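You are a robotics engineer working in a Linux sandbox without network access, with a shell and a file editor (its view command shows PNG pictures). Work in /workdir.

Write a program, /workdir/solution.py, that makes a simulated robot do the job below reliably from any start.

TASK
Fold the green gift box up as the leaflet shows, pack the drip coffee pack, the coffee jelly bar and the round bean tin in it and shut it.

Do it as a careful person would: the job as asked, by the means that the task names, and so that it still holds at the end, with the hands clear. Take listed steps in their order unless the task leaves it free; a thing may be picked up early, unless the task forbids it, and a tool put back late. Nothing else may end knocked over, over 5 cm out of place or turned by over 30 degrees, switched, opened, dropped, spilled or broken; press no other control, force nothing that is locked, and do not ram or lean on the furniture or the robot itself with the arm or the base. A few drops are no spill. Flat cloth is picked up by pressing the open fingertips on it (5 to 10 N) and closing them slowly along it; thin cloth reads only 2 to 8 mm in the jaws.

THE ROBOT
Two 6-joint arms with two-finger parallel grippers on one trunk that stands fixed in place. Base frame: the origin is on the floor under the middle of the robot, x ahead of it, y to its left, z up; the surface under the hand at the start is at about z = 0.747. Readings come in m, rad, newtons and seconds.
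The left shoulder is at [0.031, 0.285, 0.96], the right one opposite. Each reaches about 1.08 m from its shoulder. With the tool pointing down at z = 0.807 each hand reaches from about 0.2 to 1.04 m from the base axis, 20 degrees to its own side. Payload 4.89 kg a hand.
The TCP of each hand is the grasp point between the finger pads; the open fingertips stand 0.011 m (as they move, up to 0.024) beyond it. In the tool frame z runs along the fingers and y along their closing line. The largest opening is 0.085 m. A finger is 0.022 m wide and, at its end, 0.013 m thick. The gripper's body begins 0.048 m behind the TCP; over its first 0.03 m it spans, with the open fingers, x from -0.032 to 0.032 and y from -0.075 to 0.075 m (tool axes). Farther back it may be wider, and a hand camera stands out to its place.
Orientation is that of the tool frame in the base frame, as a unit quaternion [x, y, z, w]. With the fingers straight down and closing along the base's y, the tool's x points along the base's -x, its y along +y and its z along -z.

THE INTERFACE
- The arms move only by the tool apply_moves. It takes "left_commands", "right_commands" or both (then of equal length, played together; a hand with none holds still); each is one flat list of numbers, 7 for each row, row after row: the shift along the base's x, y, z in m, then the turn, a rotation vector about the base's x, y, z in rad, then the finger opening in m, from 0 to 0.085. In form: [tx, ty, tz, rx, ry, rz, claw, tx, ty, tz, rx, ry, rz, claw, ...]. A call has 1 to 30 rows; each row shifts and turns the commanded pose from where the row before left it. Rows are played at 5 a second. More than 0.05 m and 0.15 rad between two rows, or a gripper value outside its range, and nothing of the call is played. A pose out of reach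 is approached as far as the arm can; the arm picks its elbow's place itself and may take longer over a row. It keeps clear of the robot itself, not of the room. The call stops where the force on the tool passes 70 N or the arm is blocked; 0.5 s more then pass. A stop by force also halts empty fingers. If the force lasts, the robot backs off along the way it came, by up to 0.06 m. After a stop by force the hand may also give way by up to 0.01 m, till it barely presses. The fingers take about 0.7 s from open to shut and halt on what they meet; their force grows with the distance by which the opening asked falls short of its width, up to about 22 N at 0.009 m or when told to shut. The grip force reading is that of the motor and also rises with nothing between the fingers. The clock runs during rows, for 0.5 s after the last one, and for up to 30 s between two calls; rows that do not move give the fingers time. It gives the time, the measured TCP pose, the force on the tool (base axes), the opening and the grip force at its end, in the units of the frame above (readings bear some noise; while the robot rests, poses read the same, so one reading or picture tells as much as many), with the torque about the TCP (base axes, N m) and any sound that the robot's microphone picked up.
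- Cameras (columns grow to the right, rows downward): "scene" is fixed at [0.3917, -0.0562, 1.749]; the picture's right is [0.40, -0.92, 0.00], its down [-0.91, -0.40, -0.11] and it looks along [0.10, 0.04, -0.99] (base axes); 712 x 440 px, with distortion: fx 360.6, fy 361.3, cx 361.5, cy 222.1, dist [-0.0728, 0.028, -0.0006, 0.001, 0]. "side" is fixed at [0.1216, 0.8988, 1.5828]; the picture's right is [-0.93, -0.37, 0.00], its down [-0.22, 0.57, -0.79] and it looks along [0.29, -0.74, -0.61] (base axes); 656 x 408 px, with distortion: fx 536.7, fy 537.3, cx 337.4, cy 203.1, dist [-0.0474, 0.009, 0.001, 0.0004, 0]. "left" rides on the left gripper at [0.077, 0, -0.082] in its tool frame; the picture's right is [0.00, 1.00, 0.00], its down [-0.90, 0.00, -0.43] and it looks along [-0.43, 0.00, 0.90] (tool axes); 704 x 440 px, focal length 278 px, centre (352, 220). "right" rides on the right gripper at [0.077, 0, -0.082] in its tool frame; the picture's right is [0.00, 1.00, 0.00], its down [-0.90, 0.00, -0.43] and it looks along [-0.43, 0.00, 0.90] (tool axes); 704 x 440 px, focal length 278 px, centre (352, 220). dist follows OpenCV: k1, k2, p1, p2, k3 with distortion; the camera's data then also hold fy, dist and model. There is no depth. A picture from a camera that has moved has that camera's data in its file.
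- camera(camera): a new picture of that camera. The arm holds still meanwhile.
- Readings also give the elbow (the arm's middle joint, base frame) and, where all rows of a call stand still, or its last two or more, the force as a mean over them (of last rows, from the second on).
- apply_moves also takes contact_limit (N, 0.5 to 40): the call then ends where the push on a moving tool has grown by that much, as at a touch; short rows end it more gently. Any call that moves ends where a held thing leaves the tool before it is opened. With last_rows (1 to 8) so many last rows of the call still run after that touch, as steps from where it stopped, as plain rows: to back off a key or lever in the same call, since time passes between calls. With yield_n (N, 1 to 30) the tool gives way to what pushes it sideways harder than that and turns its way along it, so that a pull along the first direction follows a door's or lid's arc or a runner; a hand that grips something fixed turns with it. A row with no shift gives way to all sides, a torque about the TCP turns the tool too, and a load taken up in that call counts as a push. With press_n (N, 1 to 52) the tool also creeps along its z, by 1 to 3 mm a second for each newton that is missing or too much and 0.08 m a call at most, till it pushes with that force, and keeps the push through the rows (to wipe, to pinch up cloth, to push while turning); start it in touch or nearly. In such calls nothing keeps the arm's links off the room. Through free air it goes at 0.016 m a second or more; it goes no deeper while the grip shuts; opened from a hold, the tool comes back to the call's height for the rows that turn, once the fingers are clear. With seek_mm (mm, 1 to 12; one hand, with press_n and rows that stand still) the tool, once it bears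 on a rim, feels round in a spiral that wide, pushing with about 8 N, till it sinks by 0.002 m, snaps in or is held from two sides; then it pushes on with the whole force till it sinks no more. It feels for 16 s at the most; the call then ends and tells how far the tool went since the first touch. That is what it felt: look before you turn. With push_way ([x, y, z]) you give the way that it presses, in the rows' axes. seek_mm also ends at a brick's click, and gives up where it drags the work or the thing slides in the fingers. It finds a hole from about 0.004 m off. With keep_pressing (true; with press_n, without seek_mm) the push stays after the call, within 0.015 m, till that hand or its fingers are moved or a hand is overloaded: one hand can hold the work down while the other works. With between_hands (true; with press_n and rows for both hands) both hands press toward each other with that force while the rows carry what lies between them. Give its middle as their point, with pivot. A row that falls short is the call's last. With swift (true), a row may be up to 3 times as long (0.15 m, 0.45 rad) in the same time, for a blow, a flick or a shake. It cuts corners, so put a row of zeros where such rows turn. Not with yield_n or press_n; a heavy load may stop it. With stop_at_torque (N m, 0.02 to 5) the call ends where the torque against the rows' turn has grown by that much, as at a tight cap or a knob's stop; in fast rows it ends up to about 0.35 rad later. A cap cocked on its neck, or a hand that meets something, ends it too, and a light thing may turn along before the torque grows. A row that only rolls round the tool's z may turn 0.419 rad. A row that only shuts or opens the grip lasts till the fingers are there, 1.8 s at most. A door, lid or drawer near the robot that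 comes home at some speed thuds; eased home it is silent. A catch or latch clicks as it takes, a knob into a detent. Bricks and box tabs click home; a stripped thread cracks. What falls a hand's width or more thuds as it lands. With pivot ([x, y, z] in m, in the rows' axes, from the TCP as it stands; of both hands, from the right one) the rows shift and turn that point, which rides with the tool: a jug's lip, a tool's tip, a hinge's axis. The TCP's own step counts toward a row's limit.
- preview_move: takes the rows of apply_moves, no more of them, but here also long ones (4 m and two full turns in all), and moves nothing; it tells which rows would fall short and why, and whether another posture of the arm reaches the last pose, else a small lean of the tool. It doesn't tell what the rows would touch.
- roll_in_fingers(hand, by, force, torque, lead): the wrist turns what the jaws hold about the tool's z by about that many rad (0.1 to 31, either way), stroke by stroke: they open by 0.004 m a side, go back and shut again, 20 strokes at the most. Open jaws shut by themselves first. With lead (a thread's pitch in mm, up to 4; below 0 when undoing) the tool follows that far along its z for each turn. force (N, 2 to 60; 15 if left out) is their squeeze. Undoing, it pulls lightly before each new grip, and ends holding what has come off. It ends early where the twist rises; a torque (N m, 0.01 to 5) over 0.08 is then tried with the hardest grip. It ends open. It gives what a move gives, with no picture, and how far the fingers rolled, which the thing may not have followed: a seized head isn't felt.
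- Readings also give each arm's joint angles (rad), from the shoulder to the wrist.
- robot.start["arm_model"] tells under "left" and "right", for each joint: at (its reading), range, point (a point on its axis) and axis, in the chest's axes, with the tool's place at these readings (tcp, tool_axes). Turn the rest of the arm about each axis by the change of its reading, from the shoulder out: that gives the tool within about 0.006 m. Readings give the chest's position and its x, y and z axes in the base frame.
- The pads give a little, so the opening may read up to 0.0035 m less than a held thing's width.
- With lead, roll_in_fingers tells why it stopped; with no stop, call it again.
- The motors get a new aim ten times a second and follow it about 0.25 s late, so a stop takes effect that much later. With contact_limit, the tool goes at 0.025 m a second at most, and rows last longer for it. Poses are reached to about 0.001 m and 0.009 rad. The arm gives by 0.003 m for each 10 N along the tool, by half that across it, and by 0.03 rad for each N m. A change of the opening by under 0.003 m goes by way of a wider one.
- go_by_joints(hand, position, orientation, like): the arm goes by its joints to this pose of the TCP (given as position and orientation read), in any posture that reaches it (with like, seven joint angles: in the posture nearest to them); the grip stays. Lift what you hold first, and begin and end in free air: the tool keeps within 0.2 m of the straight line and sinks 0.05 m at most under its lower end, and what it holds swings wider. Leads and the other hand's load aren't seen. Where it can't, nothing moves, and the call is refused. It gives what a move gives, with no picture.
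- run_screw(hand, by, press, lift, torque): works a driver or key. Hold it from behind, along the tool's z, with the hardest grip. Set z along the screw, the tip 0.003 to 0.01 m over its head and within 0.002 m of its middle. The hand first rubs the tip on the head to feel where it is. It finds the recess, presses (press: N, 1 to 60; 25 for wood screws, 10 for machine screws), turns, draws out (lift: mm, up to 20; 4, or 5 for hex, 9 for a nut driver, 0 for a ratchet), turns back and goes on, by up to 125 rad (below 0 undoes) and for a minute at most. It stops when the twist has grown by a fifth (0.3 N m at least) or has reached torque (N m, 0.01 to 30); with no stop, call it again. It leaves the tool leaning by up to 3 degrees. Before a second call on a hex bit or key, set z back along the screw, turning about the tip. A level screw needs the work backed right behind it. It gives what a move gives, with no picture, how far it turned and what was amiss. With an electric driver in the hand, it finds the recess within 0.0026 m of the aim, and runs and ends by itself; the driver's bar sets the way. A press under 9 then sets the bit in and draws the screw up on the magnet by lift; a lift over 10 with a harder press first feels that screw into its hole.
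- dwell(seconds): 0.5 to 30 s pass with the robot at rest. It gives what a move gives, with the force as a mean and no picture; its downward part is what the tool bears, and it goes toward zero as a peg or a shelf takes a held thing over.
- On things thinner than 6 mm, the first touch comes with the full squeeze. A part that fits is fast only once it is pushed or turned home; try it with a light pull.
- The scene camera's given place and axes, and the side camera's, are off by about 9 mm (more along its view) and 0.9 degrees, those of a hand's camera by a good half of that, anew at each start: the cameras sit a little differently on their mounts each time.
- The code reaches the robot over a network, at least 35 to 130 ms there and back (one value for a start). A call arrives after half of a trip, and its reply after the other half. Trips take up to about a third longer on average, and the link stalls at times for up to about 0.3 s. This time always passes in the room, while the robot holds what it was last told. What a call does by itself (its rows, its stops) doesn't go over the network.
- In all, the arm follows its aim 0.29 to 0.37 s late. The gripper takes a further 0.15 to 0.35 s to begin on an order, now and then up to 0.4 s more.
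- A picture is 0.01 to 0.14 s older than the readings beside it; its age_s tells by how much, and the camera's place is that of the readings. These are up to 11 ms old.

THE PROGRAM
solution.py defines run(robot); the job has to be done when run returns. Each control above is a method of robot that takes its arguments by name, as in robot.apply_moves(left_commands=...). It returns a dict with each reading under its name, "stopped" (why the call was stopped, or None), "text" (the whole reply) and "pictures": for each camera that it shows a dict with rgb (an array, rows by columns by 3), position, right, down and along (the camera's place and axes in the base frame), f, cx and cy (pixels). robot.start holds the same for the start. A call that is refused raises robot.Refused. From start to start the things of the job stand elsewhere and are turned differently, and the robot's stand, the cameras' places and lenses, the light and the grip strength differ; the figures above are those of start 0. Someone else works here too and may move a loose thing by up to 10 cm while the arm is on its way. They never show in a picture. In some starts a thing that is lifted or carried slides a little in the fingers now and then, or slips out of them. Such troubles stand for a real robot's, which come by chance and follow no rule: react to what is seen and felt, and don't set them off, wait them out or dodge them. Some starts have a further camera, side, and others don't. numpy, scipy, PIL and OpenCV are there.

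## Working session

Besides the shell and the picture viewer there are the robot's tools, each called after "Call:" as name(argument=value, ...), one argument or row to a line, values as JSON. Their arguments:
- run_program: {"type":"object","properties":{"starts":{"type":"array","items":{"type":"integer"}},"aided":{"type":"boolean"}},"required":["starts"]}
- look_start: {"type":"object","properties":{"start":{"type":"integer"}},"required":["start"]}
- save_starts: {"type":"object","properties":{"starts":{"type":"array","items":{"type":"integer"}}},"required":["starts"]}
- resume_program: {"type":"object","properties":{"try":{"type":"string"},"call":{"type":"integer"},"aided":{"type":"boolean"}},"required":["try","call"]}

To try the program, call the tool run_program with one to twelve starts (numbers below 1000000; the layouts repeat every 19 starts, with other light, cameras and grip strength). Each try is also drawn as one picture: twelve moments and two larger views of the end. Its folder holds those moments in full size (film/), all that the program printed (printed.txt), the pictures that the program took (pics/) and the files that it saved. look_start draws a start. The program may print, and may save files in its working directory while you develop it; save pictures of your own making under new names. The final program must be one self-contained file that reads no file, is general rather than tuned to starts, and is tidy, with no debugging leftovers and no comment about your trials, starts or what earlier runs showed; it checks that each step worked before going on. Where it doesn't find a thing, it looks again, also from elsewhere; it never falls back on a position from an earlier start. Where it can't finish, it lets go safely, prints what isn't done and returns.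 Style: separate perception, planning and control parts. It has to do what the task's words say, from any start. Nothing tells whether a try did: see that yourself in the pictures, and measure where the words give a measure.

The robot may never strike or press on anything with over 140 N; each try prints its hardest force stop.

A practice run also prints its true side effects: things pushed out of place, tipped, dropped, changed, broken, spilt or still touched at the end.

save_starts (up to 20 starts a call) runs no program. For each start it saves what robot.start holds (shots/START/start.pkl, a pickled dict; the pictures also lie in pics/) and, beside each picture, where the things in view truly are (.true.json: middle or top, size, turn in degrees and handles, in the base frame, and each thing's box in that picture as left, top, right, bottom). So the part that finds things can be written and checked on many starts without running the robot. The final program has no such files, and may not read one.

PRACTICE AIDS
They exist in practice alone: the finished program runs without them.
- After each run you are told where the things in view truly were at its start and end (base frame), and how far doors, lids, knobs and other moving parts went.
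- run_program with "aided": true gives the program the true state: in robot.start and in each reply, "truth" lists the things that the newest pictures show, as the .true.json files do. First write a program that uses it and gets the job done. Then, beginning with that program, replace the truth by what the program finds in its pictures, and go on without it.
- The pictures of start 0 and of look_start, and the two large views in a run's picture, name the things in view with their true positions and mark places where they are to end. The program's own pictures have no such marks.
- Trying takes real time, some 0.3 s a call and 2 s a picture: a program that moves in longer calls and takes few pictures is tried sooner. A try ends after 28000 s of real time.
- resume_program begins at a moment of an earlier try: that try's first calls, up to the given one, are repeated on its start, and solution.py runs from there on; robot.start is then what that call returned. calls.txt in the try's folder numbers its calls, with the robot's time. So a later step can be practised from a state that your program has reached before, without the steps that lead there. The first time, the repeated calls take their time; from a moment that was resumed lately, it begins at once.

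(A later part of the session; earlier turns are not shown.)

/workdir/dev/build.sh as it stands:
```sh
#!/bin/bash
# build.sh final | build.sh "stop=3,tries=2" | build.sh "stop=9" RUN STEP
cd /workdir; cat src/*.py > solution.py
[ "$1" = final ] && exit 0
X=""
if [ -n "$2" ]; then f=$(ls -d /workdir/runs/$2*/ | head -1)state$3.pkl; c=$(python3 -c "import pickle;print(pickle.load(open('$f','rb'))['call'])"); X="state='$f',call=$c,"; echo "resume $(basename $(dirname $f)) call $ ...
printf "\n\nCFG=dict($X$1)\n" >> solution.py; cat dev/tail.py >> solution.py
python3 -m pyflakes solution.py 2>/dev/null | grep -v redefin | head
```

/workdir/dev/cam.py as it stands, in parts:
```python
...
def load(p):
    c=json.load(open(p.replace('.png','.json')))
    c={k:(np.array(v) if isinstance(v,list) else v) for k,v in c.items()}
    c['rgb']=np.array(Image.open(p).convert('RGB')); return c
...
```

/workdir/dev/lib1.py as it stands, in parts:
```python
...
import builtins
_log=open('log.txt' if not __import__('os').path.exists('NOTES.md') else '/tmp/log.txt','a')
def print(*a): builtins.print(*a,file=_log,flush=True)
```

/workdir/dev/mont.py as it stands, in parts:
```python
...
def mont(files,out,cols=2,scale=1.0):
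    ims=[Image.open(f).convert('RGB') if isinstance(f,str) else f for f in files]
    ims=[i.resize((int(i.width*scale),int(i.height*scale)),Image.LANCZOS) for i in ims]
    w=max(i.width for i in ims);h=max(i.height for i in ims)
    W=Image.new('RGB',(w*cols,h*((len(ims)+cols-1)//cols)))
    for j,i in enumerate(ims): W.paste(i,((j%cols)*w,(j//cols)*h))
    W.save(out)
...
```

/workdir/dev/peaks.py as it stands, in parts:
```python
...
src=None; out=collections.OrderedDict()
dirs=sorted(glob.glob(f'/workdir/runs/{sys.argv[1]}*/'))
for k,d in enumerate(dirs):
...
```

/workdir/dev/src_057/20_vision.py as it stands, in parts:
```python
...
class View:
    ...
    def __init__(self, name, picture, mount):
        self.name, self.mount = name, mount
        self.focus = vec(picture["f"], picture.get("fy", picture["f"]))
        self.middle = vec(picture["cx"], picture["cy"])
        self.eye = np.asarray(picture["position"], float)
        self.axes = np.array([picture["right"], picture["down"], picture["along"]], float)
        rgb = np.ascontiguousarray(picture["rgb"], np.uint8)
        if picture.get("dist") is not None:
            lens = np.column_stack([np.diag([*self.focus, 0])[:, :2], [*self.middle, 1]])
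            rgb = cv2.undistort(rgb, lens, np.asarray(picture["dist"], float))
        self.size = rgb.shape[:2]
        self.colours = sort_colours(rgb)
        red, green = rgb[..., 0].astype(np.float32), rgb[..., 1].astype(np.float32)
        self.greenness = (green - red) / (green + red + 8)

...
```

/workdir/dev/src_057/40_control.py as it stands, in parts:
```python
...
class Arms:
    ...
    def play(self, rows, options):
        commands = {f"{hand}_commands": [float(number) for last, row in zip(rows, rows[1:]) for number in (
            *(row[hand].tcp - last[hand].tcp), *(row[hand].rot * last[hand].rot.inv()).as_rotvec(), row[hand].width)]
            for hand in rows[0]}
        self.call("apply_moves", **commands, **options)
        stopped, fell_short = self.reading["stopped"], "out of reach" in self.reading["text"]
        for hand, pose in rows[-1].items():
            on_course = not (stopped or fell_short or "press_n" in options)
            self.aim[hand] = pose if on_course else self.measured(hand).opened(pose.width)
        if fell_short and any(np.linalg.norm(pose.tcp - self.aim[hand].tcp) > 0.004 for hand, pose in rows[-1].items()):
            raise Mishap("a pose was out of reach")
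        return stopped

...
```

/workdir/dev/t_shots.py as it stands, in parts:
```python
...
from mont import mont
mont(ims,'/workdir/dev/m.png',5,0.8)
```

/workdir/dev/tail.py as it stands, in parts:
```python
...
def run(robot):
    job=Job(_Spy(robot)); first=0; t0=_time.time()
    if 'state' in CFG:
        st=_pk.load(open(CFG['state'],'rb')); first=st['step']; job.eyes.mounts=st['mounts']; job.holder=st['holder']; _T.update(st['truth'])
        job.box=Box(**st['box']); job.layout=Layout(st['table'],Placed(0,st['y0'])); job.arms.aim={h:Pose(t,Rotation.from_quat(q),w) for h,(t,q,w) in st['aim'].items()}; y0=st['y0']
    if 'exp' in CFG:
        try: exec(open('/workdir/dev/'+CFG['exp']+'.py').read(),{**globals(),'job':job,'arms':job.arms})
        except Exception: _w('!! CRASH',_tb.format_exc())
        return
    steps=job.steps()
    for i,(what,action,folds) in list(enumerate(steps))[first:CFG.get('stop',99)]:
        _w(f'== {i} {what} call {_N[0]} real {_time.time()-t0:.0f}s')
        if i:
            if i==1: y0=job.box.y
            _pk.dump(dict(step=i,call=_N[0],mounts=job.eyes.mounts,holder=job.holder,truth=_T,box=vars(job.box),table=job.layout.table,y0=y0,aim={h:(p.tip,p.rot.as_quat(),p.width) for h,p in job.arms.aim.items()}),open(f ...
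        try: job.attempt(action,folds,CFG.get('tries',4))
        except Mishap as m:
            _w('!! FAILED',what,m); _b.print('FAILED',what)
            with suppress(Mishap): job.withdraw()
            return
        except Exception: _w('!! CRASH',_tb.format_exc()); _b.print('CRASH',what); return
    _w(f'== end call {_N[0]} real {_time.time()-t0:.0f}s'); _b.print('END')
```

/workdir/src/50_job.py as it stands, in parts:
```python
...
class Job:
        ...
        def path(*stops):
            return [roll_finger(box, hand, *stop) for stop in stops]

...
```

View /workdir/runs/057_start122/film.png

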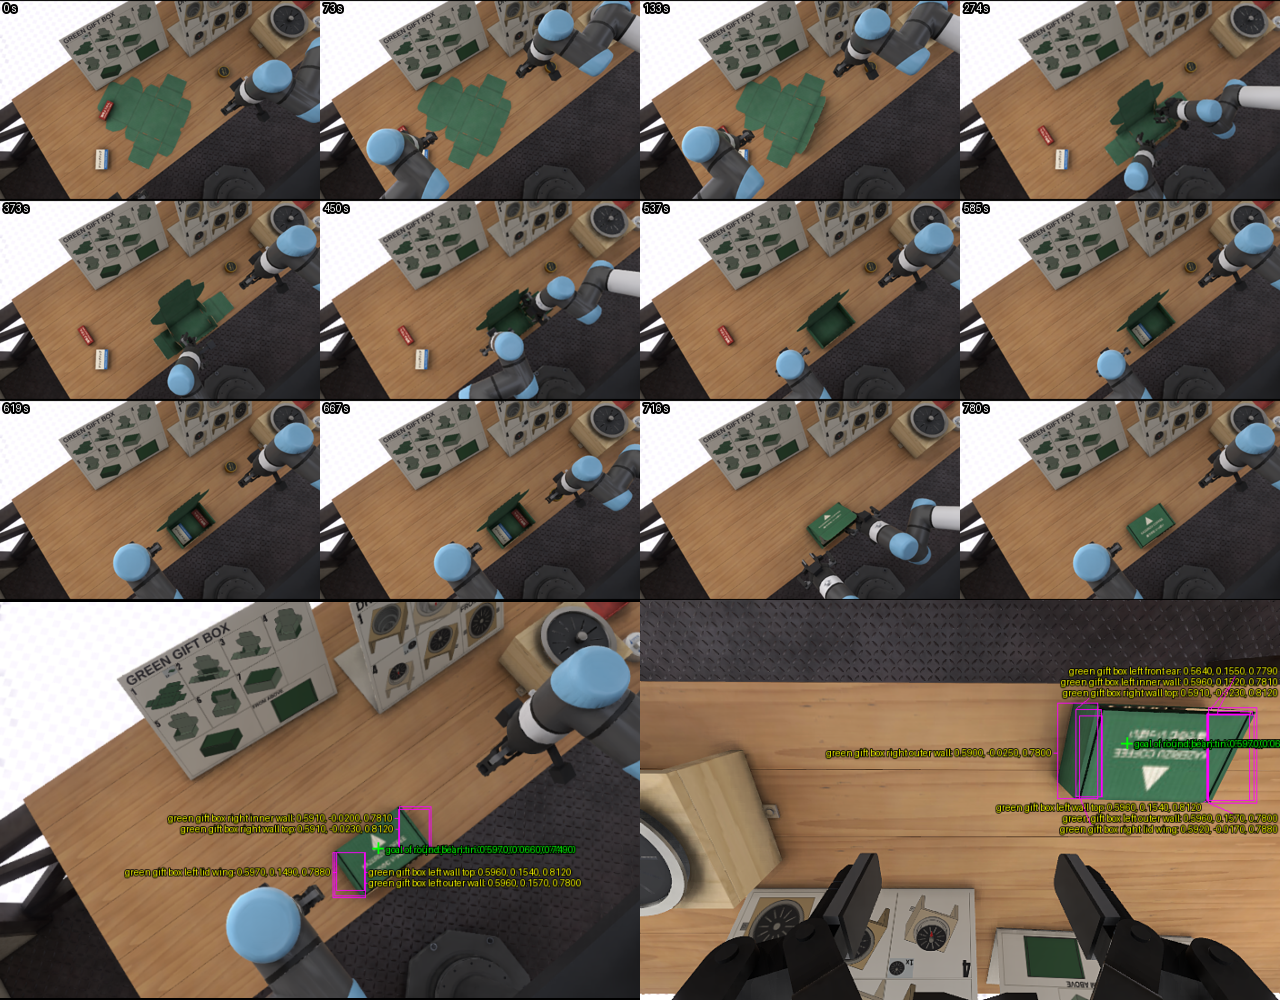

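```bash
cd /workdir; for s in 122 128 132; do echo s$s; ls runs/057_start$s/pics | grep png | tr '\n' ' ' | cut -c1-3000; echo; done; cat dev/mont.py
```

```text
s122
000_left.png 000_right.png 000_scene.png 000_side.png 002_left.png 003_right.png 006_left.png 008_right.png 009_left.png 012_right.png 014_scene.png 015_right.png 016_left.png 017_side.png 018_scene.png 019_left.png 020_right.png 022_right.png 025_right.png 039_scene.png 040_left.png 041_right.png 042_scene.png 043_left.png 044_right.png 046_left.png 049_left.png 063_scene.png 064_left.png 065_right.png 066_scene.png 067_left.png 068_right.png 070_scene.png 071_left.png 072_right.png 086_scene.png 087_left.png 088_right.png 102_scene.png 103_left.png 104_right.png 117_scene.png 118_left.png 119_right.png 122_scene.png 123_left.png 124_right.png 128_scene.png 129_left.png 130_right.png 138_scene.png 139_left.png 140_right.png 142_scene.png 143_left.png 144_right.png 148_scene.png 149_left.png 150_right.png 166_scene.png 167_left.png 168_right.png 177_scene.png 178_left.png 179_right.png 181_scene.png 182_left.png 183_right.png 187_scene.png 188_left.png 189_right.png 203_scene.png 204_left.png 205_right.png 211_scene.png 212_left.png 213_right.png 217_scene.png 218_left.png 219_right.png 233_scene.png 234_left.png 235_right.png 237_scene.png 238_left.png 239_right.png 249_scene.png 250_left.png 251_right.png 257_scene.png 258_left.png 259_right.png 263_scene.png 264_left.png 265_right.png 275_scene.png 276_left.png 277_right.png 279_scene.png 280_left.png 281_right.png 315_scene.png 316_left.png 317_right.png 319_scene.png 320_left.png 321_right.png 325_scene.png 326_left.png 327_right.png 349_scene.png 350_left.png 351_right.png 353_scene.png 354_left.png 355_right.png 357_scene.png 358_left.png 359_right.png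 361_left.png 363_left.png 369_scene.png 370_left.png 371_right.png 378_scene.png 379_left.png 380_right.png 386_scene.png 387_left.png 388_right.png 391_scene.png 392_left.png 393_right.png 395_scene.png 396_left.png 397_right.png 399_left.png 401_left.png 407_scene.png 408_left.png 409_right.png 416_scene.png 417_left.png 418_right.png 424_scene.png 425_left.png 426_right.png 429_scene.png 430_left.png 431_right.png 433_scene.png 434_left.png 435_right.png 437_right.png 439_right.png 442_right.png 444_right.png 446_right.png 458_scene.png 459_left.png 460_right.png 462_scene.png 463_left.png 464_right.png 466_scene.png 467_left.png 468_right.png 470_right.png 472_right.png 478_scene.png 479_left.png 480_right.png 487_scene.png 488_left.png 489_right.png 492_scene.png 493_left.png 494_right.png 505_scene.png 506_left.png 507_right.png 514_scene.png 515_left.png 516_right.png 524_scene.png 525_left.png 526_right.png 533_scene.png 534_left.png 535_right.png 

s128
000_left.png 000_right.png 000_scene.png 000_side.png 002_left.png 003_right.png 006_left.png 008_right.png 009_left.png 012_right.png 014_scene.png 015_right.png 016_left.png 017_side.png 018_scene.png 019_left.png 020_right.png 022_left.png 025_left.png 039_scene.png 040_left.png 041_right.png 042_scene.png 043_left.png 044_right.png 046_left.png 048_left.png 062_scene.png 063_left.png 064_right.png 065_scene.png 066_left.png 067_right.png 069_scene.png 070_left.png 071_right.png 084_scene.png 085_left.png 086_right.png 099_scene.png 100_left.png 101_right.png 114_scene.png 115_left.png 116_right.png 119_scene.png 120_left.png 121_right.png 125_scene.png 126_left.png 127_right.png 135_scene.png 136_left.png 137_right.png 139_scene.png 140_left.png 141_right.png 145_scene.png 146_left.png 147_right.png 163_scene.png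 164_left.png 165_right.png 174_scene.png 175_left.png 176_right.png 178_scene.png 179_left.png 180_right.png 184_scene.png 185_left.png 186_right.png 200_scene.png 201_left.png 202_right.png 208_scene.png 209_left.png 210_right.png 214_scene.png 215_left.png 216_right.png 230_scene.png 231_left.png 232_right.png 234_scene.png 235_left.png 236_right.png 246_scene.png 247_left.png 248_right.png 254_scene.png 255_left.png 256_right.png 260_scene.png 261_left.png 262_right.png 272_scene.png 273_left.png 274_right.png 276_scene.png 277_left.png 278_right.png 311_scene.png 312_left.png 313_right.png 315_scene.png 316_left.png 317_right.png 321_scene.png 322_left.png 323_right.png 344_scene.png 345_left.png 346_right.png 348_scene.png 349_left.png 350_right.png 352_scene.png 353_left.png 354_right.png 356_left.png 358_left.png 364_scene.png 365_left.png 366_right.png 373_scene.png 374_left.png 375_right.png 381_scene.png 382_left.png 383_right.png 386_scene.png 387_left.png 388_right.png 390_scene.png 391_left.png 392_right.png 394_left.png 396_left.png 406_scene.png 407_left.png 408_right.png 410_scene.png 411_left.png 412_right.png 414_scene.png 415_left.png 416_right.png 418_left.png 420_left.png 426_scene.png 427_left.png 428_right.png 435_scene.png 436_left.png 437_right.png 443_scene.png 444_left.png 445_right.png 448_scene.png 449_left.png 450_right.png 452_scene.png 453_left.png 454_right.png 456_right.png 458_right.png 464_scene.png 465_left.png 466_right.png 473_scene.png 474_left.png 475_right.png 478_scene.png 479_left.png 480_right.png 491_scene.png 492_left.png 493_right.png 500_scene.png 501_left.png 502_right.png 510_scene.png 511_left.png 512_right.png 519_scene.png 520_left.png 521_right.png 

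s132
000_left.png 000_right.png 000_scene.png 000_side.png 002_left.png 003_right.png 006_left.png 008_right.png 009_left.png 012_right.png 014_scene.png 015_right.png 016_left.png 017_side.png 018_scene.png 019_left.png 020_right.png 022_left.png 024_left.png 038_scene.png 039_left.png 040_right.png 041_scene.png 042_left.png 043_right.png 045_left.png 047_left.png 061_scene.png 062_left.png 063_right.png 064_scene.png 065_left.png 066_right.png 068_scene.png 069_left.png 070_right.png 083_scene.png 084_left.png 085_right.png 098_scene.png 099_left.png 100_right.png 113_scene.png 114_left.png 115_right.png 118_scene.png 119_left.png 120_right.png 124_scene.png 125_left.png 126_right.png 134_scene.png 135_left.png 136_right.png 138_scene.png 139_left.png 140_right.png 144_scene.png 145_left.png 146_right.png 162_scene.png 163_left.png 164_right.png 173_scene.png 174_left.png 175_right.png 177_scene.png 178_left.png 179_right.png 183_scene.png 184_left.png 185_right.png 199_scene.png 200_left.png 201_right.png 207_scene.png 208_left.png 209_right.png 213_scene.png 214_left.png 215_right.png 229_scene.png 230_left.png 231_right.png 233_scene.png 234_left.png 235_right.png 245_scene.png 246_left.png 247_right.png 253_scene.png 254_left.png 255_right.png 257_scene.png 258_left.png 259_right.png 263_scene.png 264_left.png 265_right.png 275_scene.png 276_left.png 277_right.png 283_scene.png 284_left.png 285_right.png 289_scene.png 290_left.png 291_right.png 301_scene.png 302_left.png 303_right.png 305_scene.png 306_left.png 307_right.png 340_scene.png 341_left.png 342_right.png 344_scene.png 345_left.png 346_right.png 350_scene.png 351_left.png 352_right.png 373_scene.png 374_left.png 375_right.png 377_scene.png 378_left.png 379_right.png 381_scene.png 382_left.png 383_right.png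 385_left.png 387_left.png 393_scene.png 394_left.png 395_right.png 402_scene.png 403_left.png 404_right.png 410_scene.png 411_left.png 412_right.png 415_scene.png 416_left.png 417_right.png 419_scene.png 420_left.png 421_right.png 423_left.png 425_left.png 431_scene.png 432_left.png 433_right.png 440_scene.png 441_left.png 442_right.png 448_scene.png 449_left.png 450_right.png 453_scene.png 454_left.png 455_right.png 457_scene.png 458_left.png 459_right.png 461_right.png 463_right.png 471_scene.png 472_left.png 473_right.png 475_scene.png 476_left.png 477_right.png 479_scene.png 480_left.png 481_right.png 483_right.png 485_right.png 491_scene.png 492_left.png 493_right.png 500_scene.png 501_left.png 502_right.png 505_scene.png 506_left.png 507_right.png 518_scene.png 519_left.png 520_right.png 527_scene.png 528_left.png 529_right.png 537_scene.png 538_left.png 539_right.png 546_scene.png 547_left.png 548_right.png 

import sys
from PIL import Image
def mont(files,out,cols=2,scale=1.0):
    ims=[Image.open(f).convert('RGB') if isinstance(f,str) else f for f in files]
    ims=[i.resize((int(i.width*scale),int(i.height*scale)),Image.LANCZOS) for i in ims]
    w=max(i.width for i in ims);h=max(i.height for i in ims)
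    W=Image.new('RGB',(w*cols,h*((len(ims)+cols-1)//cols)))
    for j,i in enumerate(ims): W.paste(i,((j%cols)*w,(j//cols)*h))
    W.save(out)
if __name__=='__main__':
    mont(sys.argv[4:],sys.argv[1],int(sys.argv[2]),float(sys.argv[3]))
```

```bash
cd /workdir; cat > dev/chk.py <<'EOF'
# chk.py RUN : last look into the box and last look at the shut box, for every try
import sys,glob,json,os
import numpy as np
from PIL import Image,ImageDraw
sys.path.insert(0,'/workdir/dev'); from mont import mont
ims=[]
for d in sorted(glob.glob(f'/workdir/runs/{sys.argv[1]}*/'),key=lambda d:int(d.split('start')[1][:-1])):
    best=None
    for f in sorted(glob.glob(d+'pics/*_left.json')+glob.glob(d+'pics/*_right.json')):
        j=json.load(open(f)); p=j['position']
        if abs(p[2]-(0.747+0.165+0.024+0.082-0.0))<0.004 and abs(p[1]-0.06)<0.1 and abs(j['along'][1])<0.06 and abs(j['along'][0]-0.43)<0.03: best=f
    a=Image.open(best.replace('.json','.png')).convert('RGB').crop((200,150,504,370)).rotate(0)
    b=Image.open(sorted(glob.glob(d+'pics/*_right.png'))[-1]).convert('RGB').crop((380,100,704,335)).resize((304,220))
    ImageDraw.Draw(a).text((3,3),d.split('start')[1][:-1]+' '+os.path.basename(best)[:3],fill='yellow'); ims+=[a,b]
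mont(ims,'/workdir/dev/m.png',4,1.0)
EOF
python3 dev/chk.py 057
```

```text
(no output)
```

View /workdir/dev/m.png

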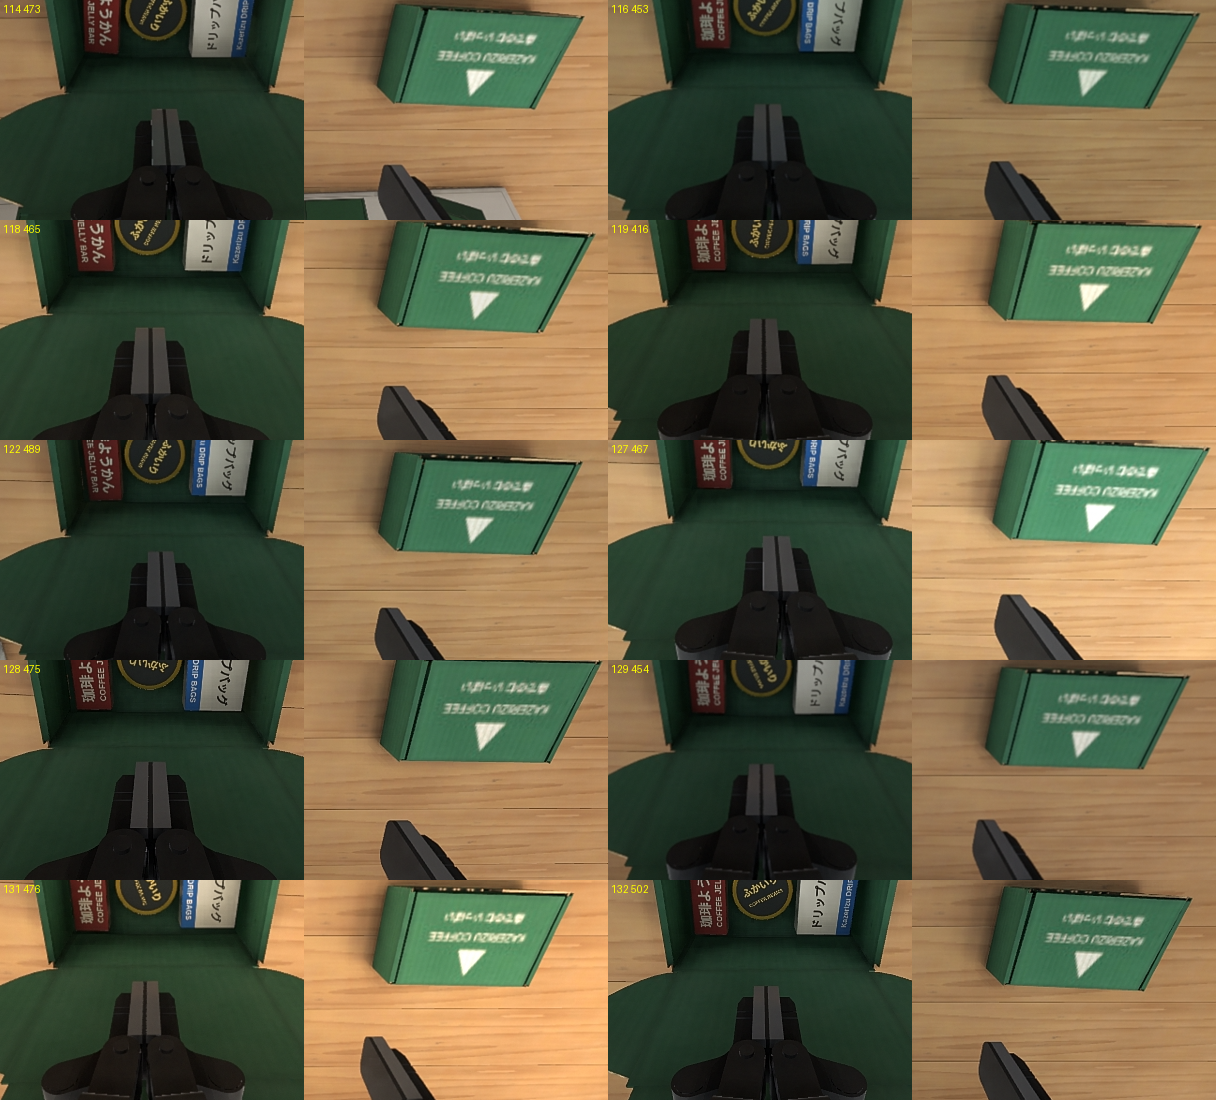

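```bash
cd /workdir; P=runs/057_start132/pics; python3 dev/mont.py dev/m.png 3 0.62 $P/233_scene.png $P/234_left.png $P/235_right.png $P/245_scene.png $P/246_left.png $P/247_right.png $P/253_scene.png $P/254_left.png $P/255_right.png $P/275_scene.png $P/276_left.png $P/277_right.png; sed -n 225,280p runs/057_start132/calls.txt | tr '\n' ';' | sed 's/apply_moves/m/g; s/camera/c/g'
```

```text
225 338.9 s m;226 339.9 s go_by_joints;227 341.3 s m;228 344.3 s m;229 344.4 s c;230 344.5 s c;231 344.5 s c;232 349.5 s m;233 349.5 s c;234 349.6 s c;235 349.7 s c;236 352.0 s m;237 354.4 s m;238 355.2 s m;239 355.3 s c;240 355.4 s c;241 355.5 s c;242 359.9 s m;243 360.7 s m;244 362.2 s m;245 363.0 s m;246 365.6 s m;247 371.2 s dwell;248 373.6 s m;249 376.8 s m;250 376.9 s c;251 376.9 s c;252 377.0 s c;253 380.1 s m;254 381.1 s m;255 382.1 s m;256 385.2 s m;257 388.7 s m;258 388.8 s c;259 388.9 s c;260 389.0 s c;261 391.5 s m;262 393.7 s m;263 394.6 s m;264 394.6 s c;265 394.7 s c;266 394.8 s c;267 399.2 s m;268 400.1 s m;269 401.6 s m;270 402.4 s m;271 405.1 s m;272 410.6 s dwell;273 412.8 s m;274 416.1 s m;275 416.1 s c;276 416.2 s c;277 416.3 s c;278 418.1 s m;279 418.2 s c;280 418.2 s c;
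```

View /workdir/dev/m.png

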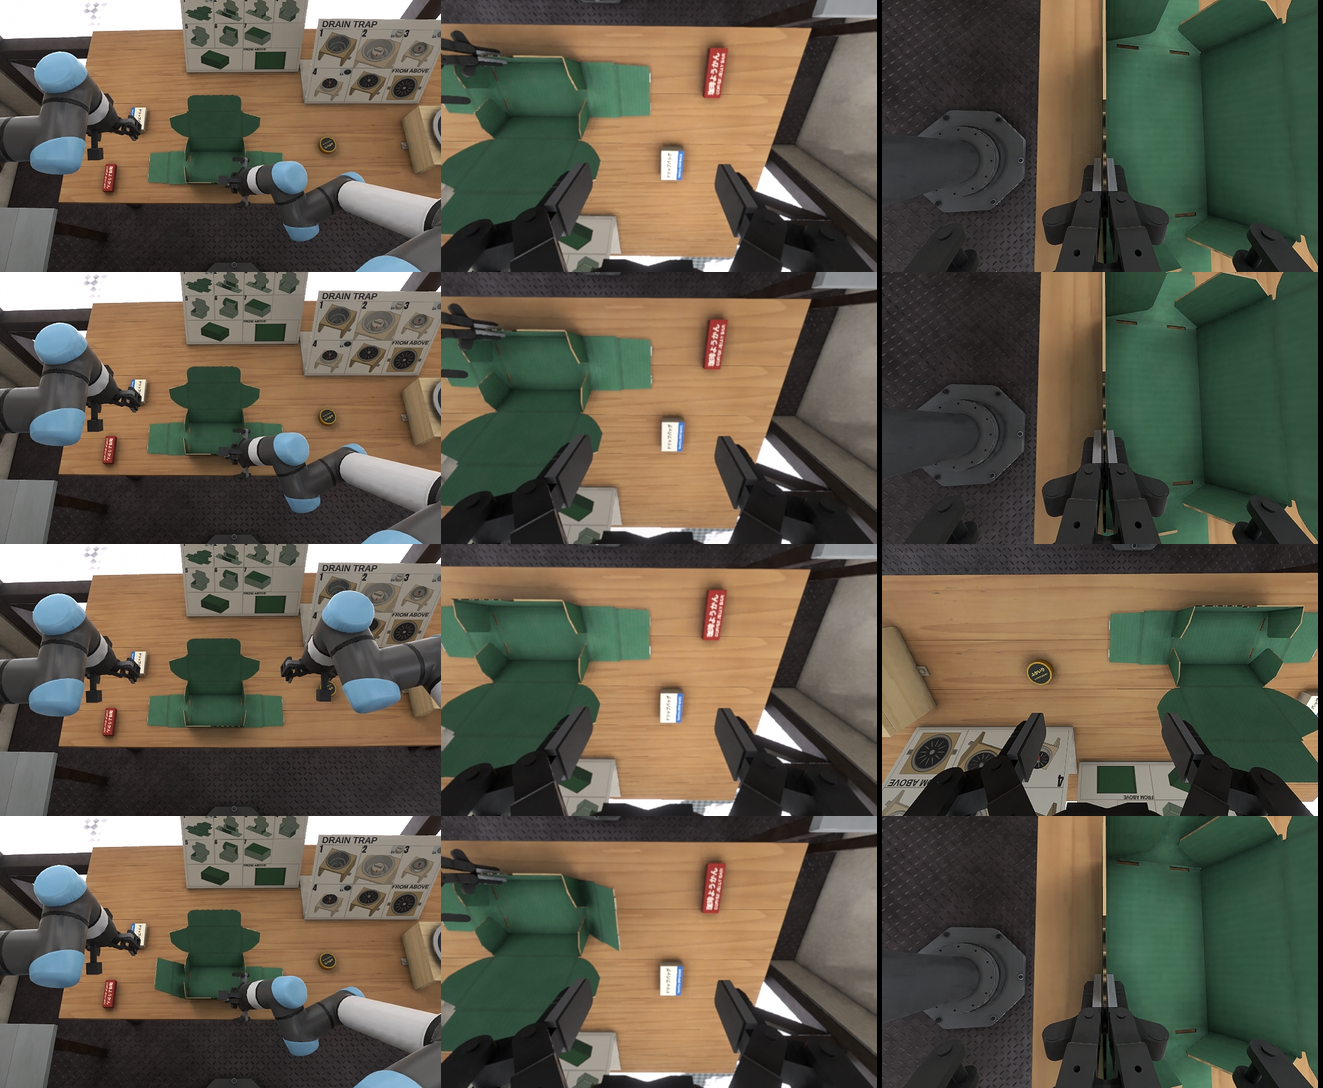

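```bash
cd /workdir; A=runs/057_start122/pics; B=runs/057_start132/pics; C=runs/057_start128/pics; python3 dev/mont.py dev/m.png 4 0.46 $A/437_right.png $A/439_right.png $A/446_right.png $A/460_right.png $B/461_right.png $B/463_right.png $B/473_right.png $B/483_right.png $C/391_left.png $C/396_left.png $C/407_left.png $C/418_left.png; grep -n "" runs/057_start122/calls.txt | sed -n 436,462p | cut -d: -f2 | tr '\n' ';' | sed 's/apply_moves/m/g; s/camera/c/g'; echo; sed -n 458,475p runs/057_start132/calls.txt | tr '\n' ';' | sed 's/apply_moves/m/g; s/camera/c/g'; echo;  sed -n 394,410p runs/057_start128/calls.txt | tr '\n' ';' | sed 's/apply_moves/m/g; s/camera/c/g'
```

```text
436 653.1 s c;437 655.5 s m;438 655.6 s c;439 657.1 s m;440 657.2 s c;441 659.2 s m;442 661.0 s m;443 663.2 s m;444 664.4 s m;445 666.9 s m;446 667.0 s c;447 667.2 s c;448 667.4 s c;449 670.5 s m;450 673.7 s m;451 675.7 s m;452 676.9 s m;453 678.1 s m;454 679.9 s m;455 680.0 s c;456 680.2 s c;457 680.4 s c;458 683.3 s m;459 687.1 s m;460 687.2 s c;461 687.4 s c;462 687.5 s c;
458 630.5 s m;459 632.5 s m;460 633.5 s m;461 635.8 s m;462 635.8 s c;463 635.9 s c;464 636.0 s c;465 639.1 s m;466 642.2 s m;467 644.0 s m;468 645.0 s m;469 646.1 s m;470 647.7 s m;471 647.8 s c;472 647.8 s c;473 647.9 s c;474 650.5 s m;475 654.1 s m;
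394 571.7 s m;395 572.9 s m;396 575.0 s m;397 575.0 s c;398 575.1 s c;399 575.2 s c;400 578.5 s m;401 582.2 s m;402 584.1 s m;403 585.2 s m;404 586.4 s m;405 587.7 s m;406 587.7 s c;407 587.8 s c;408 587.9 s c;409 590.8 s m;410 592.1 s m;
```

View /workdir/dev/m.png

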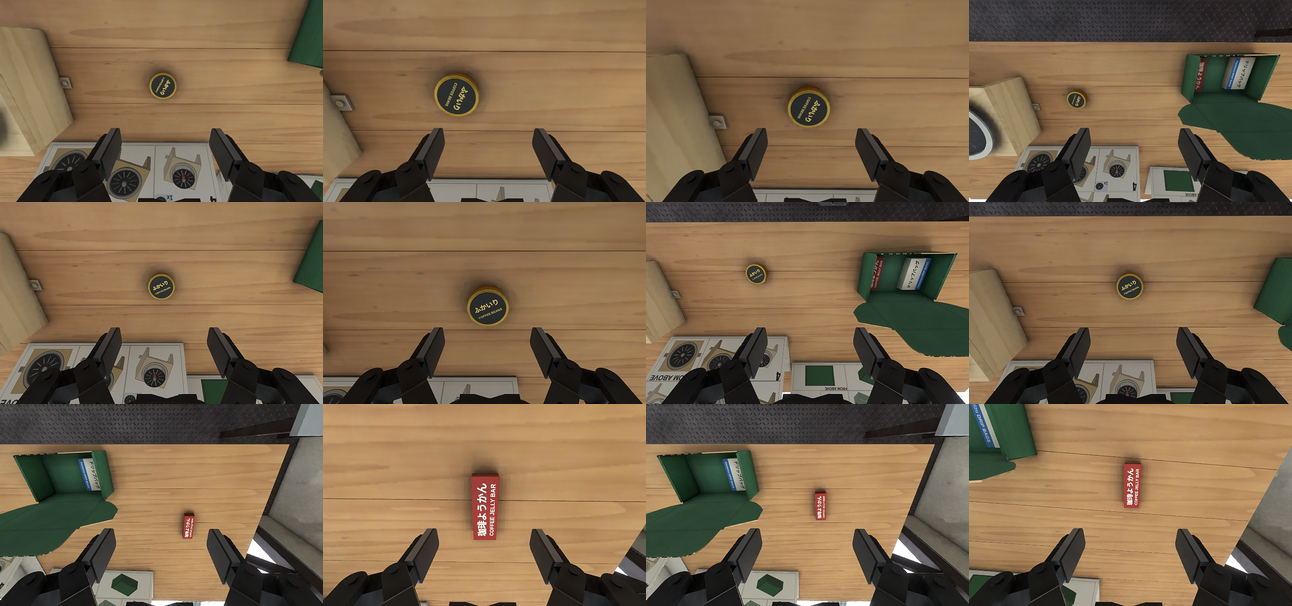

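```bash
cd /workdir; for f in runs/04[3-9]*/log.txt runs/05*/log.txt; do grep -H -B3 -E "Trouble.*(left the tool|not in the fingers)" $f | grep -E "carry|put_down|pick|Trouble" | sed -E 's/runs\///; s/\/log.txt//; s/ +/ /g' | cut -c1-190; done; echo; ls -d runs/04[3-9]* runs/05* | wc -l
```

```text
054_start24- 859 986s carry:1229<bring:1478 R[0,0,-1]w54.9 bea=(634,-183,119,170,0)
054_start24- 860 987s carry:1229<bring:1478 R[1,0,-1]w44.9 bea=(628,-150,12,170,1)
054_start24:!! Trouble: the round bean tin is not in the fingers.

59
```

```bash
cd /workdir; for f in runs/04[3-9]*/log.txt runs/05*/log.txt; do grep -H -B2 -E "thud" $f | grep -E "carry|put_down|pick|thud|bring" | sed -E 's/runs\///; s/\/log.txt//; s/ +/ /g' | cut -c1-170; done | head -50; grep -h -E "^!! " runs/04[3-9]*/log.txt runs/05*/log.txt | sed -E 's/row [0-9]+/row N/' | cut -c1-110 | sort | uniq -c | sort -rn | head -20
```

```text
046_start9- 340 533s carry:1223<pick:1216 L[0,0,0]w51.2 cof=(822,223,122,-1,0)
046_start9- 341 535s carry:1223<bring:1471 L[0,0,1]w0.0 x=643 li=1 cof=(757,242,11,-1,0)
046_start9: >> heard: thud
050_start32- 402 592s pick:1222<bring:1479 L[-1,0,1]w31.9 jel=(859,361,10,-179,0)
050_start32- 403 593s carry:1232<pick:1225 L[0,0,0]w27.9 
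050_start32: >> heard: thud
054_start24- 859 986s carry:1229<bring:1478 R[0,0,-1]w54.9 bea=(634,-183,119,170,0)
054_start24- 860 987s carry:1229<bring:1478 R[1,0,-1]w44.9 bea=(628,-150,12,170,1)
054_start24: >> heard: thud
      6 !! Trying again: the coffee jelly bar does not stay where it is.
      4 !! Trying again: the right tabs did not click home.
      4 !! Trying again: the box was not seen as it should be.
      4 !! Trying again: stopped in row N (left hand): the held thing left the tool.
      4 !! FAILED shut the lid it failed at every try
      3 !! Trying again: the lid is not shut with its flaps inside.
      2 !! Trying again: the coffee jelly bar is not in the fingers.
      2 !! Trying again: the box does not stay where it is.
      2 !! Trying again: a wing is outside the walls.
      2 !! Trouble: the right tabs did not click home.
      2 !! FAILED roll the right wall over it failed at every try
      1 !! Trying again: the lid and its left wing are not between the fingers.
      1 !! Trying again: the left inner wall did not come flat.
      1 !! Trying again: the coffee jelly bar is not in its place.
      1 !! Trying again: the blank did not arrive.
      1 !! Trying again: stopped in row N (right hand): the held thing left the tool.
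      1 !! Trying again: a pose was out of reach.
      1 !! Trouble: the round bean tin is not in the fingers.
      1 !! Trouble: the fingers met something beside the coffee jelly bar.
      1 !! Trouble: the drip coffee pack does not go down.
```

```bash
cd /workdir; sed -i '/pyflakes/d' dev/build.sh; dev/build.sh "tries=4"; cat dev/s.sh; df -h /workdir | tail -1
```

```text
#!/bin/bash
# s.sh RUN : summary
for d in /workdir/runs/$1*/; do echo "#### $(basename $d)"; grep -E "^(==|!!|   >>|Trace|\w*Error)|none|FAR" $d/log.txt | grep -vE "hardest|left the tool|heard: click|GOOD.*none" | cut -c1-${W:-170} | awk '/^==/{printf "%s%s@%s ",(p?"":""),$2,$(NF-2);p=1;next}{if(p)print "";p=0;print}'; echo; done
/dev/vda        252G  3.4G   78G   5% /
```

Call:
run_program(
  starts=[134,136,139,140,142,143,144,145,149,151,157,160],
  aided=true,
)

```text
start 134: the program ran to its end; ended at 744 s after 497 calls; force stops 0; side effects: none; picture: runs/058_start134/film.png
truly, at the start (base frame, m): green gift box middle [0.687, -0.023, 0.748], turned -108.0 degrees; drip coffee pack middle [0.653, 0.31, 0.758], turned 94.0 degrees; green gift box inside top [0.691, -0.024, 0.749], turned -108.0 degrees; coffee jelly bar middle [0.779, 0.296, 0.757], turned -14.0 degrees; round bean tin middle [0.582, -0.368, 0.758], turned -103.0 degrees; green gift box right inner wall middle [0.628, -0.205, 0.748], turned to 0.0 degrees (shut 90.0, open 0.0); green gift box right wall top middle [0.639, -0.173, 0.748], turned to 0.0 degrees (shut 90.0, open 0.0); green gift box right outer wall middle [0.649, -0.14, 0.748], turned to -0.0 degrees (shut 90.0, open 0.0); green gift box right back ear middle [0.735, -0.158, 0.748], turned to 0.0 degrees (shut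 90.0, open 0.0); green gift box right front ear middle [0.57, -0.104, 0.748], turned to -0.0 degrees (shut 90.0, open 0.0); green gift box right lid wing middle [0.822, -0.179, 0.748], turned to 0.0 degrees (shut 90.0, open 0.0); green gift box left front ear middle [0.64, 0.111, 0.748], turned to -0.0 degrees (shut 90.0, open 0.0); green gift box back wall middle [0.771, -0.05, 0.748], turned to -0.0 degrees (shut 90.0, open 0.0); green gift box left inner wall middle [0.746, 0.159, 0.748], turned to 0.0 degrees (shut 90.0, open 0.0); leaflet middle [0.959, -0.41, 0.88], turned -90.0 degrees; green gift box left wall top middle [0.736, 0.126, 0.748], turned to 0.0 degrees (shut 90.0, open 0.0)
truly, at the end (base frame, m): green gift box middle [0.599, 0.07, 0.748], turned -90.0 degrees; drip coffee pack middle [0.598, 0.12, 0.76], turned 180.0 degrees; green gift box inside top [0.603, 0.07, 0.749], turned -90.0 degrees; coffee jelly bar middle [0.597, 0.01, 0.759], turned -1.0 degrees; round bean tin middle [0.597, 0.06, 0.76], turned -103.0 degrees; green gift box left wall top middle [0.599, 0.158, 0.812], turned to 88.6 degrees (shut 90.0, open 0.0); green gift box right wall top middle [0.599, -0.019, 0.812], turned to 87.9 degrees (shut 90.0, open 0.0); green gift box left lid wing middle [0.599, 0.153, 0.789], turned to 89.0 degrees (shut 90.0, open 0.0); green gift box right lid wing middle [0.598, -0.013, 0.788], turned to 89.0 degrees (shut 90.0, open 0.0); green gift box left outer wall middle [0.599, 0.161, 0.78], turned to 89.6 degrees (shut 90.0, open 0.0); green gift box right outer wall middle [0.599, -0.021, 0.78], turned to 89.6 degrees (shut 90.0, open 0.0); green gift box left inner wall middle [0.599, 0.156, 0.781], turned to 90.7 degrees (shut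 90.0, open 0.0); green gift box left front ear middle [0.568, 0.158, 0.779], turned to 89.5 degrees (shut 90.0, open 0.0); green gift box right inner wall middle [0.599, -0.016, 0.781], turned to 91.4 degrees (shut 90.0, open 0.0); green gift box left back ear middle [0.63, 0.158, 0.778], turned to 89.5 degrees (shut 90.0, open 0.0); green gift box right front ear middle [0.567, -0.019, 0.779], turned to 89.5 degrees (shut 90.0, open 0.0)
truly, parts that move: green gift box right inner wall turns from 90 (shut) to 0 (open) degrees: 0 at the start, 0 to 92.5 on the way, 91.4 at the end; green gift box right wall top turns from 90 (shut) to 0 (open) degrees: 0 at the start, 0 to 102 on the way, 87.9 at the end; green gift box right outer wall turns from 90 (shut) to 0 (open) degrees: -0 at the start, -0.4 to 90.4 on the way, 89.6 at the end; green gift box right back ear turns from 90 (shut) to 0 (open) degrees: 0 at the start, 0 to 140.5 on the way, 89.5 at the end; green gift box right front ear turns from 90 (shut) to 0 (open) degrees: -0 at the start, -0 to 134.2 on the way, 89.5 at the end; green gift box right lid wing turns from 90 (shut) to 0 (open) degrees: 0 at the start, -9.4 to 93.6 on the way, 89 at the end; green gift box left front ear turns from 90 (shut) to 0 (open) degrees: -0 at the start, -0 to 135.4 on the way, 89.5 at the end; green gift box back wall turns from 90 (shut) to 0 (open) degrees: -0 at the start, -0.1 to 135.9 on the way, 90.6 at the end
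END

start 136: the program ran to its end; ended at 643 s after 449 calls; force stops 0; side effects: none; picture: runs/058_start136/film.png
truly, at the start (base frame, m): green gift box middle [0.642, 0.098, 0.748], turned -72.0 degrees; drip coffee pack middle [0.875, 0.339, 0.758], turned 31.0 degrees; green gift box inside top [0.646, 0.099, 0.749], turned -72.0 degrees; coffee jelly bar middle [0.854, 0.203, 0.759], turned 39.0 degrees; round bean tin middle [0.691, -0.2, 0.758], turned 104.0 degrees; green gift box left inner wall middle [0.584, 0.28, 0.748], turned to -0.0 degrees (shut 90.0, open 0.0); green gift box left wall top middle [0.594, 0.247, 0.748], turned to -0.0 degrees (shut 90.0, open 0.0); green gift box left outer wall middle [0.604, 0.215, 0.748], turned to 0.0 degrees (shut 90.0, open 0.0); green gift box right front ear middle [0.595, -0.037, 0.748], turned to -0.0 degrees (shut 90.0, open 0.0); green gift box left front ear middle [0.525, 0.179, 0.748], turned to 0.0 degrees (shut 90.0, open 0.0); green gift box left back ear middle [0.69, 0.232, 0.748], turned to 0.0 degrees (shut 90.0, open 0.0); green gift box right inner wall middle [0.701, -0.084, 0.748], turned to -0.0 degrees (shut 90.0, open 0.0); green gift box right wall top middle [0.69, -0.052, 0.748], turned to -0.0 degrees (shut 90.0, open 0.0); green gift box right outer wall middle [0.68, -0.019, 0.748], turned to -0.0 degrees (shut 90.0, open 0.0); green gift box front wall middle [0.559, 0.071, 0.748], turned to 0.0 degrees (shut 90.0, open 0.0); green gift box left lid wing middle [0.777, 0.253, 0.748], turned to 0.0 degrees (shut 90.0, open 0.0)
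truly, at the end (base frame, m): green gift box middle [0.607, 0.064, 0.748], turned -89.0 degrees; drip coffee pack middle [0.609, 0.117, 0.76], turned -1.0 degrees; green gift box inside top [0.611, 0.064, 0.749], turned -89.0 degrees; coffee jelly bar middle [0.593, 0.173, 0.757], turned 0.0 degrees; round bean tin middle [0.759, -0.216, 0.758], turned 104.0 degrees; green gift box left lid wing middle [0.674, 0.172, 0.867], turned to 0.3 degrees (shut 90.0, open 0.0); green gift box right lid wing middle [0.677, -0.041, 0.867], turned to -0.9 degrees (shut 90.0, open 0.0); green gift box tuck flap middle [0.684, 0.065, 0.949], turned to 0.2 degrees (shut 90.0, open 0.0); green gift box right wall top middle [0.608, -0.025, 0.812], turned to 87.8 degrees (shut 90.0, open 0.0); green gift box left wall top middle [0.606, 0.153, 0.812], turned to 88.1 degrees (shut 90.0, open 0.0); green gift box right outer wall middle [0.608, -0.027, 0.78], turned to 89.6 degrees (shut 90.0, open 0.0); green gift box left outer wall middle [0.606, 0.155, 0.78], turned to 89.6 degrees (shut 90.0, open 0.0); green gift box right inner wall middle [0.608, -0.022, 0.781], turned to 91.5 degrees (shut 90.0, open 0.0); green gift box left back ear middle [0.64, 0.153, 0.781], turned to 89.5 degrees (shut 90.0, open 0.0); green gift box left inner wall middle [0.606, 0.15, 0.781], turned to 91.2 degrees (shut 90.0, open 0.0); green gift box right back ear middle [0.642, -0.024, 0.781], turned to 89.5 degrees (shut 90.0, open 0.0)
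truly, parts that move: green gift box left inner wall turns from 90 (shut) to 0 (open) degrees: -0 at the start, -0 to 99.8 on the way, 91.2 at the end; green gift box left wall top turns from 90 (shut) to 0 (open) degrees: -0 at the start, -0.3 to 93.9 on the way, 88.1 at the end; green gift box left outer wall turns from 90 (shut) to 0 (open) degrees: 0 at the start, 0 to 92.6 on the way, 89.6 at the end; green gift box right front ear turns from 90 (shut) to 0 (open) degrees: -0 at the start, -0 to 136.8 on the way, 89.5 at the end; green gift box left front ear turns from 90 (shut) to 0 (open) degrees: 0 at the start, -0.1 to 135.4 on the way, 89.5 at the end; green gift box left back ear turns from 90 (shut) to 0 (open) degrees: 0 at the start, 0 to 137.9 on the way, 89.5 at the end; green gift box right inner wall turns from 90 (shut) to 0 (open) degrees: -0 at the start, -0 to 100.1 on the way, 91.5 at the end; green gift box right wall top turns from 90 (shut) to 0 (open) degrees: -0 at the start, -0 to 93.1 on the way, 87.8 at the end
FAILED pack the coffee jelly bar

start 139: the program ran to its end; ended at 743 s after 450 calls; force stops 0; side effects: none; picture: runs/058_start139/film.png
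truly, at the start (base frame, m): green gift box middle [0.684, 0.066, 0.748], turned -46.0 degrees; drip coffee pack middle [0.8, 0.398, 0.758], turned -82.0 degrees; green gift box inside top [0.687, 0.069, 0.749], turned -46.0 degrees; coffee jelly bar middle [0.888, 0.399, 0.757], turned -110.0 degrees; round bean tin middle [0.766, -0.199, 0.758], turned 126.0 degrees; green gift box front wall middle [0.621, 0.005, 0.748], turned to 0.0 degrees (shut 90.0, open 0.0); green gift box right front ear middle [0.701, -0.075, 0.748], turned to -0.0 degrees (shut 90.0, open 0.0); green gift box left inner wall middle [0.55, 0.203, 0.748], turned to -0.0 degrees (shut 90.0, open 0.0); green gift box left wall top middle [0.574, 0.179, 0.748], turned to -0.0 degrees (shut 90.0, open 0.0); green gift box left front ear middle [0.543, 0.087, 0.748], turned to -0.0 degrees (shut 90.0, open 0.0); green gift box left back ear middle [0.666, 0.208, 0.748], turned to 0.0 degrees (shut 90.0, open 0.0); green gift box left outer wall middle [0.598, 0.154, 0.748], turned to -0.0 degrees (shut 90.0, open 0.0); green gift box right outer wall middle [0.77, -0.022, 0.748], turned to -0.0 degrees (shut 90.0, open 0.0); green gift box left lid wing middle [0.735, 0.265, 0.748], turned to 0.0 degrees (shut 90.0, open 0.0); green gift box right wall top middle [0.794, -0.046, 0.748], turned to 0.0 degrees (shut 90.0, open 0.0); green gift box right inner wall middle [0.817, -0.07, 0.748], turned to 0.0 degrees (shut 90.0, open 0.0)
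truly, at the end (base frame, m): green gift box middle [0.661, 0.07, 0.748], turned -89.0 degrees; drip coffee pack middle [0.659, 0.119, 0.76], turned 1.0 degrees; green gift box inside top [0.665, 0.07, 0.749], turned -89.0 degrees; coffee jelly bar middle [0.658, 0.009, 0.759], turned -179.0 degrees; green gift box left wall top middle [0.661, 0.159, 0.812], turned to 89.1 degrees (shut 90.0, open 0.0); green gift box right wall top middle [0.662, -0.019, 0.812], turned to 88.3 degrees (shut 90.0, open 0.0); green gift box left lid wing middle [0.659, 0.153, 0.789], turned to 89.0 degrees (shut 90.0, open 0.0); green gift box left outer wall middle [0.661, 0.161, 0.78], turned to 89.6 degrees (shut 90.0, open 0.0); green gift box right lid wing middle [0.661, -0.013, 0.789], turned to 89.0 degrees (shut 90.0, open 0.0); green gift box left inner wall middle [0.661, 0.156, 0.781], turned to 90.3 degrees (shut 90.0, open 0.0); green gift box right outer wall middle [0.662, -0.021, 0.78], turned to 89.6 degrees (shut 90.0, open 0.0); green gift box left front ear middle [0.629, 0.158, 0.779], turned to 89.5 degrees (shut 90.0, open 0.0); green gift box left back ear middle [0.691, 0.159, 0.778], turned to 89.5 degrees (shut 90.0, open 0.0); green gift box right inner wall middle [0.662, -0.016, 0.781], turned to 91.1 degrees (shut 90.0, open 0.0); green gift box right front ear middle [0.631, -0.019, 0.779], turned to 89.5 degrees (shut 90.0, open 0.0); green gift box right back ear middle [0.693, -0.019, 0.778], turned to 89.5 degrees (shut 90.0, open 0.0)
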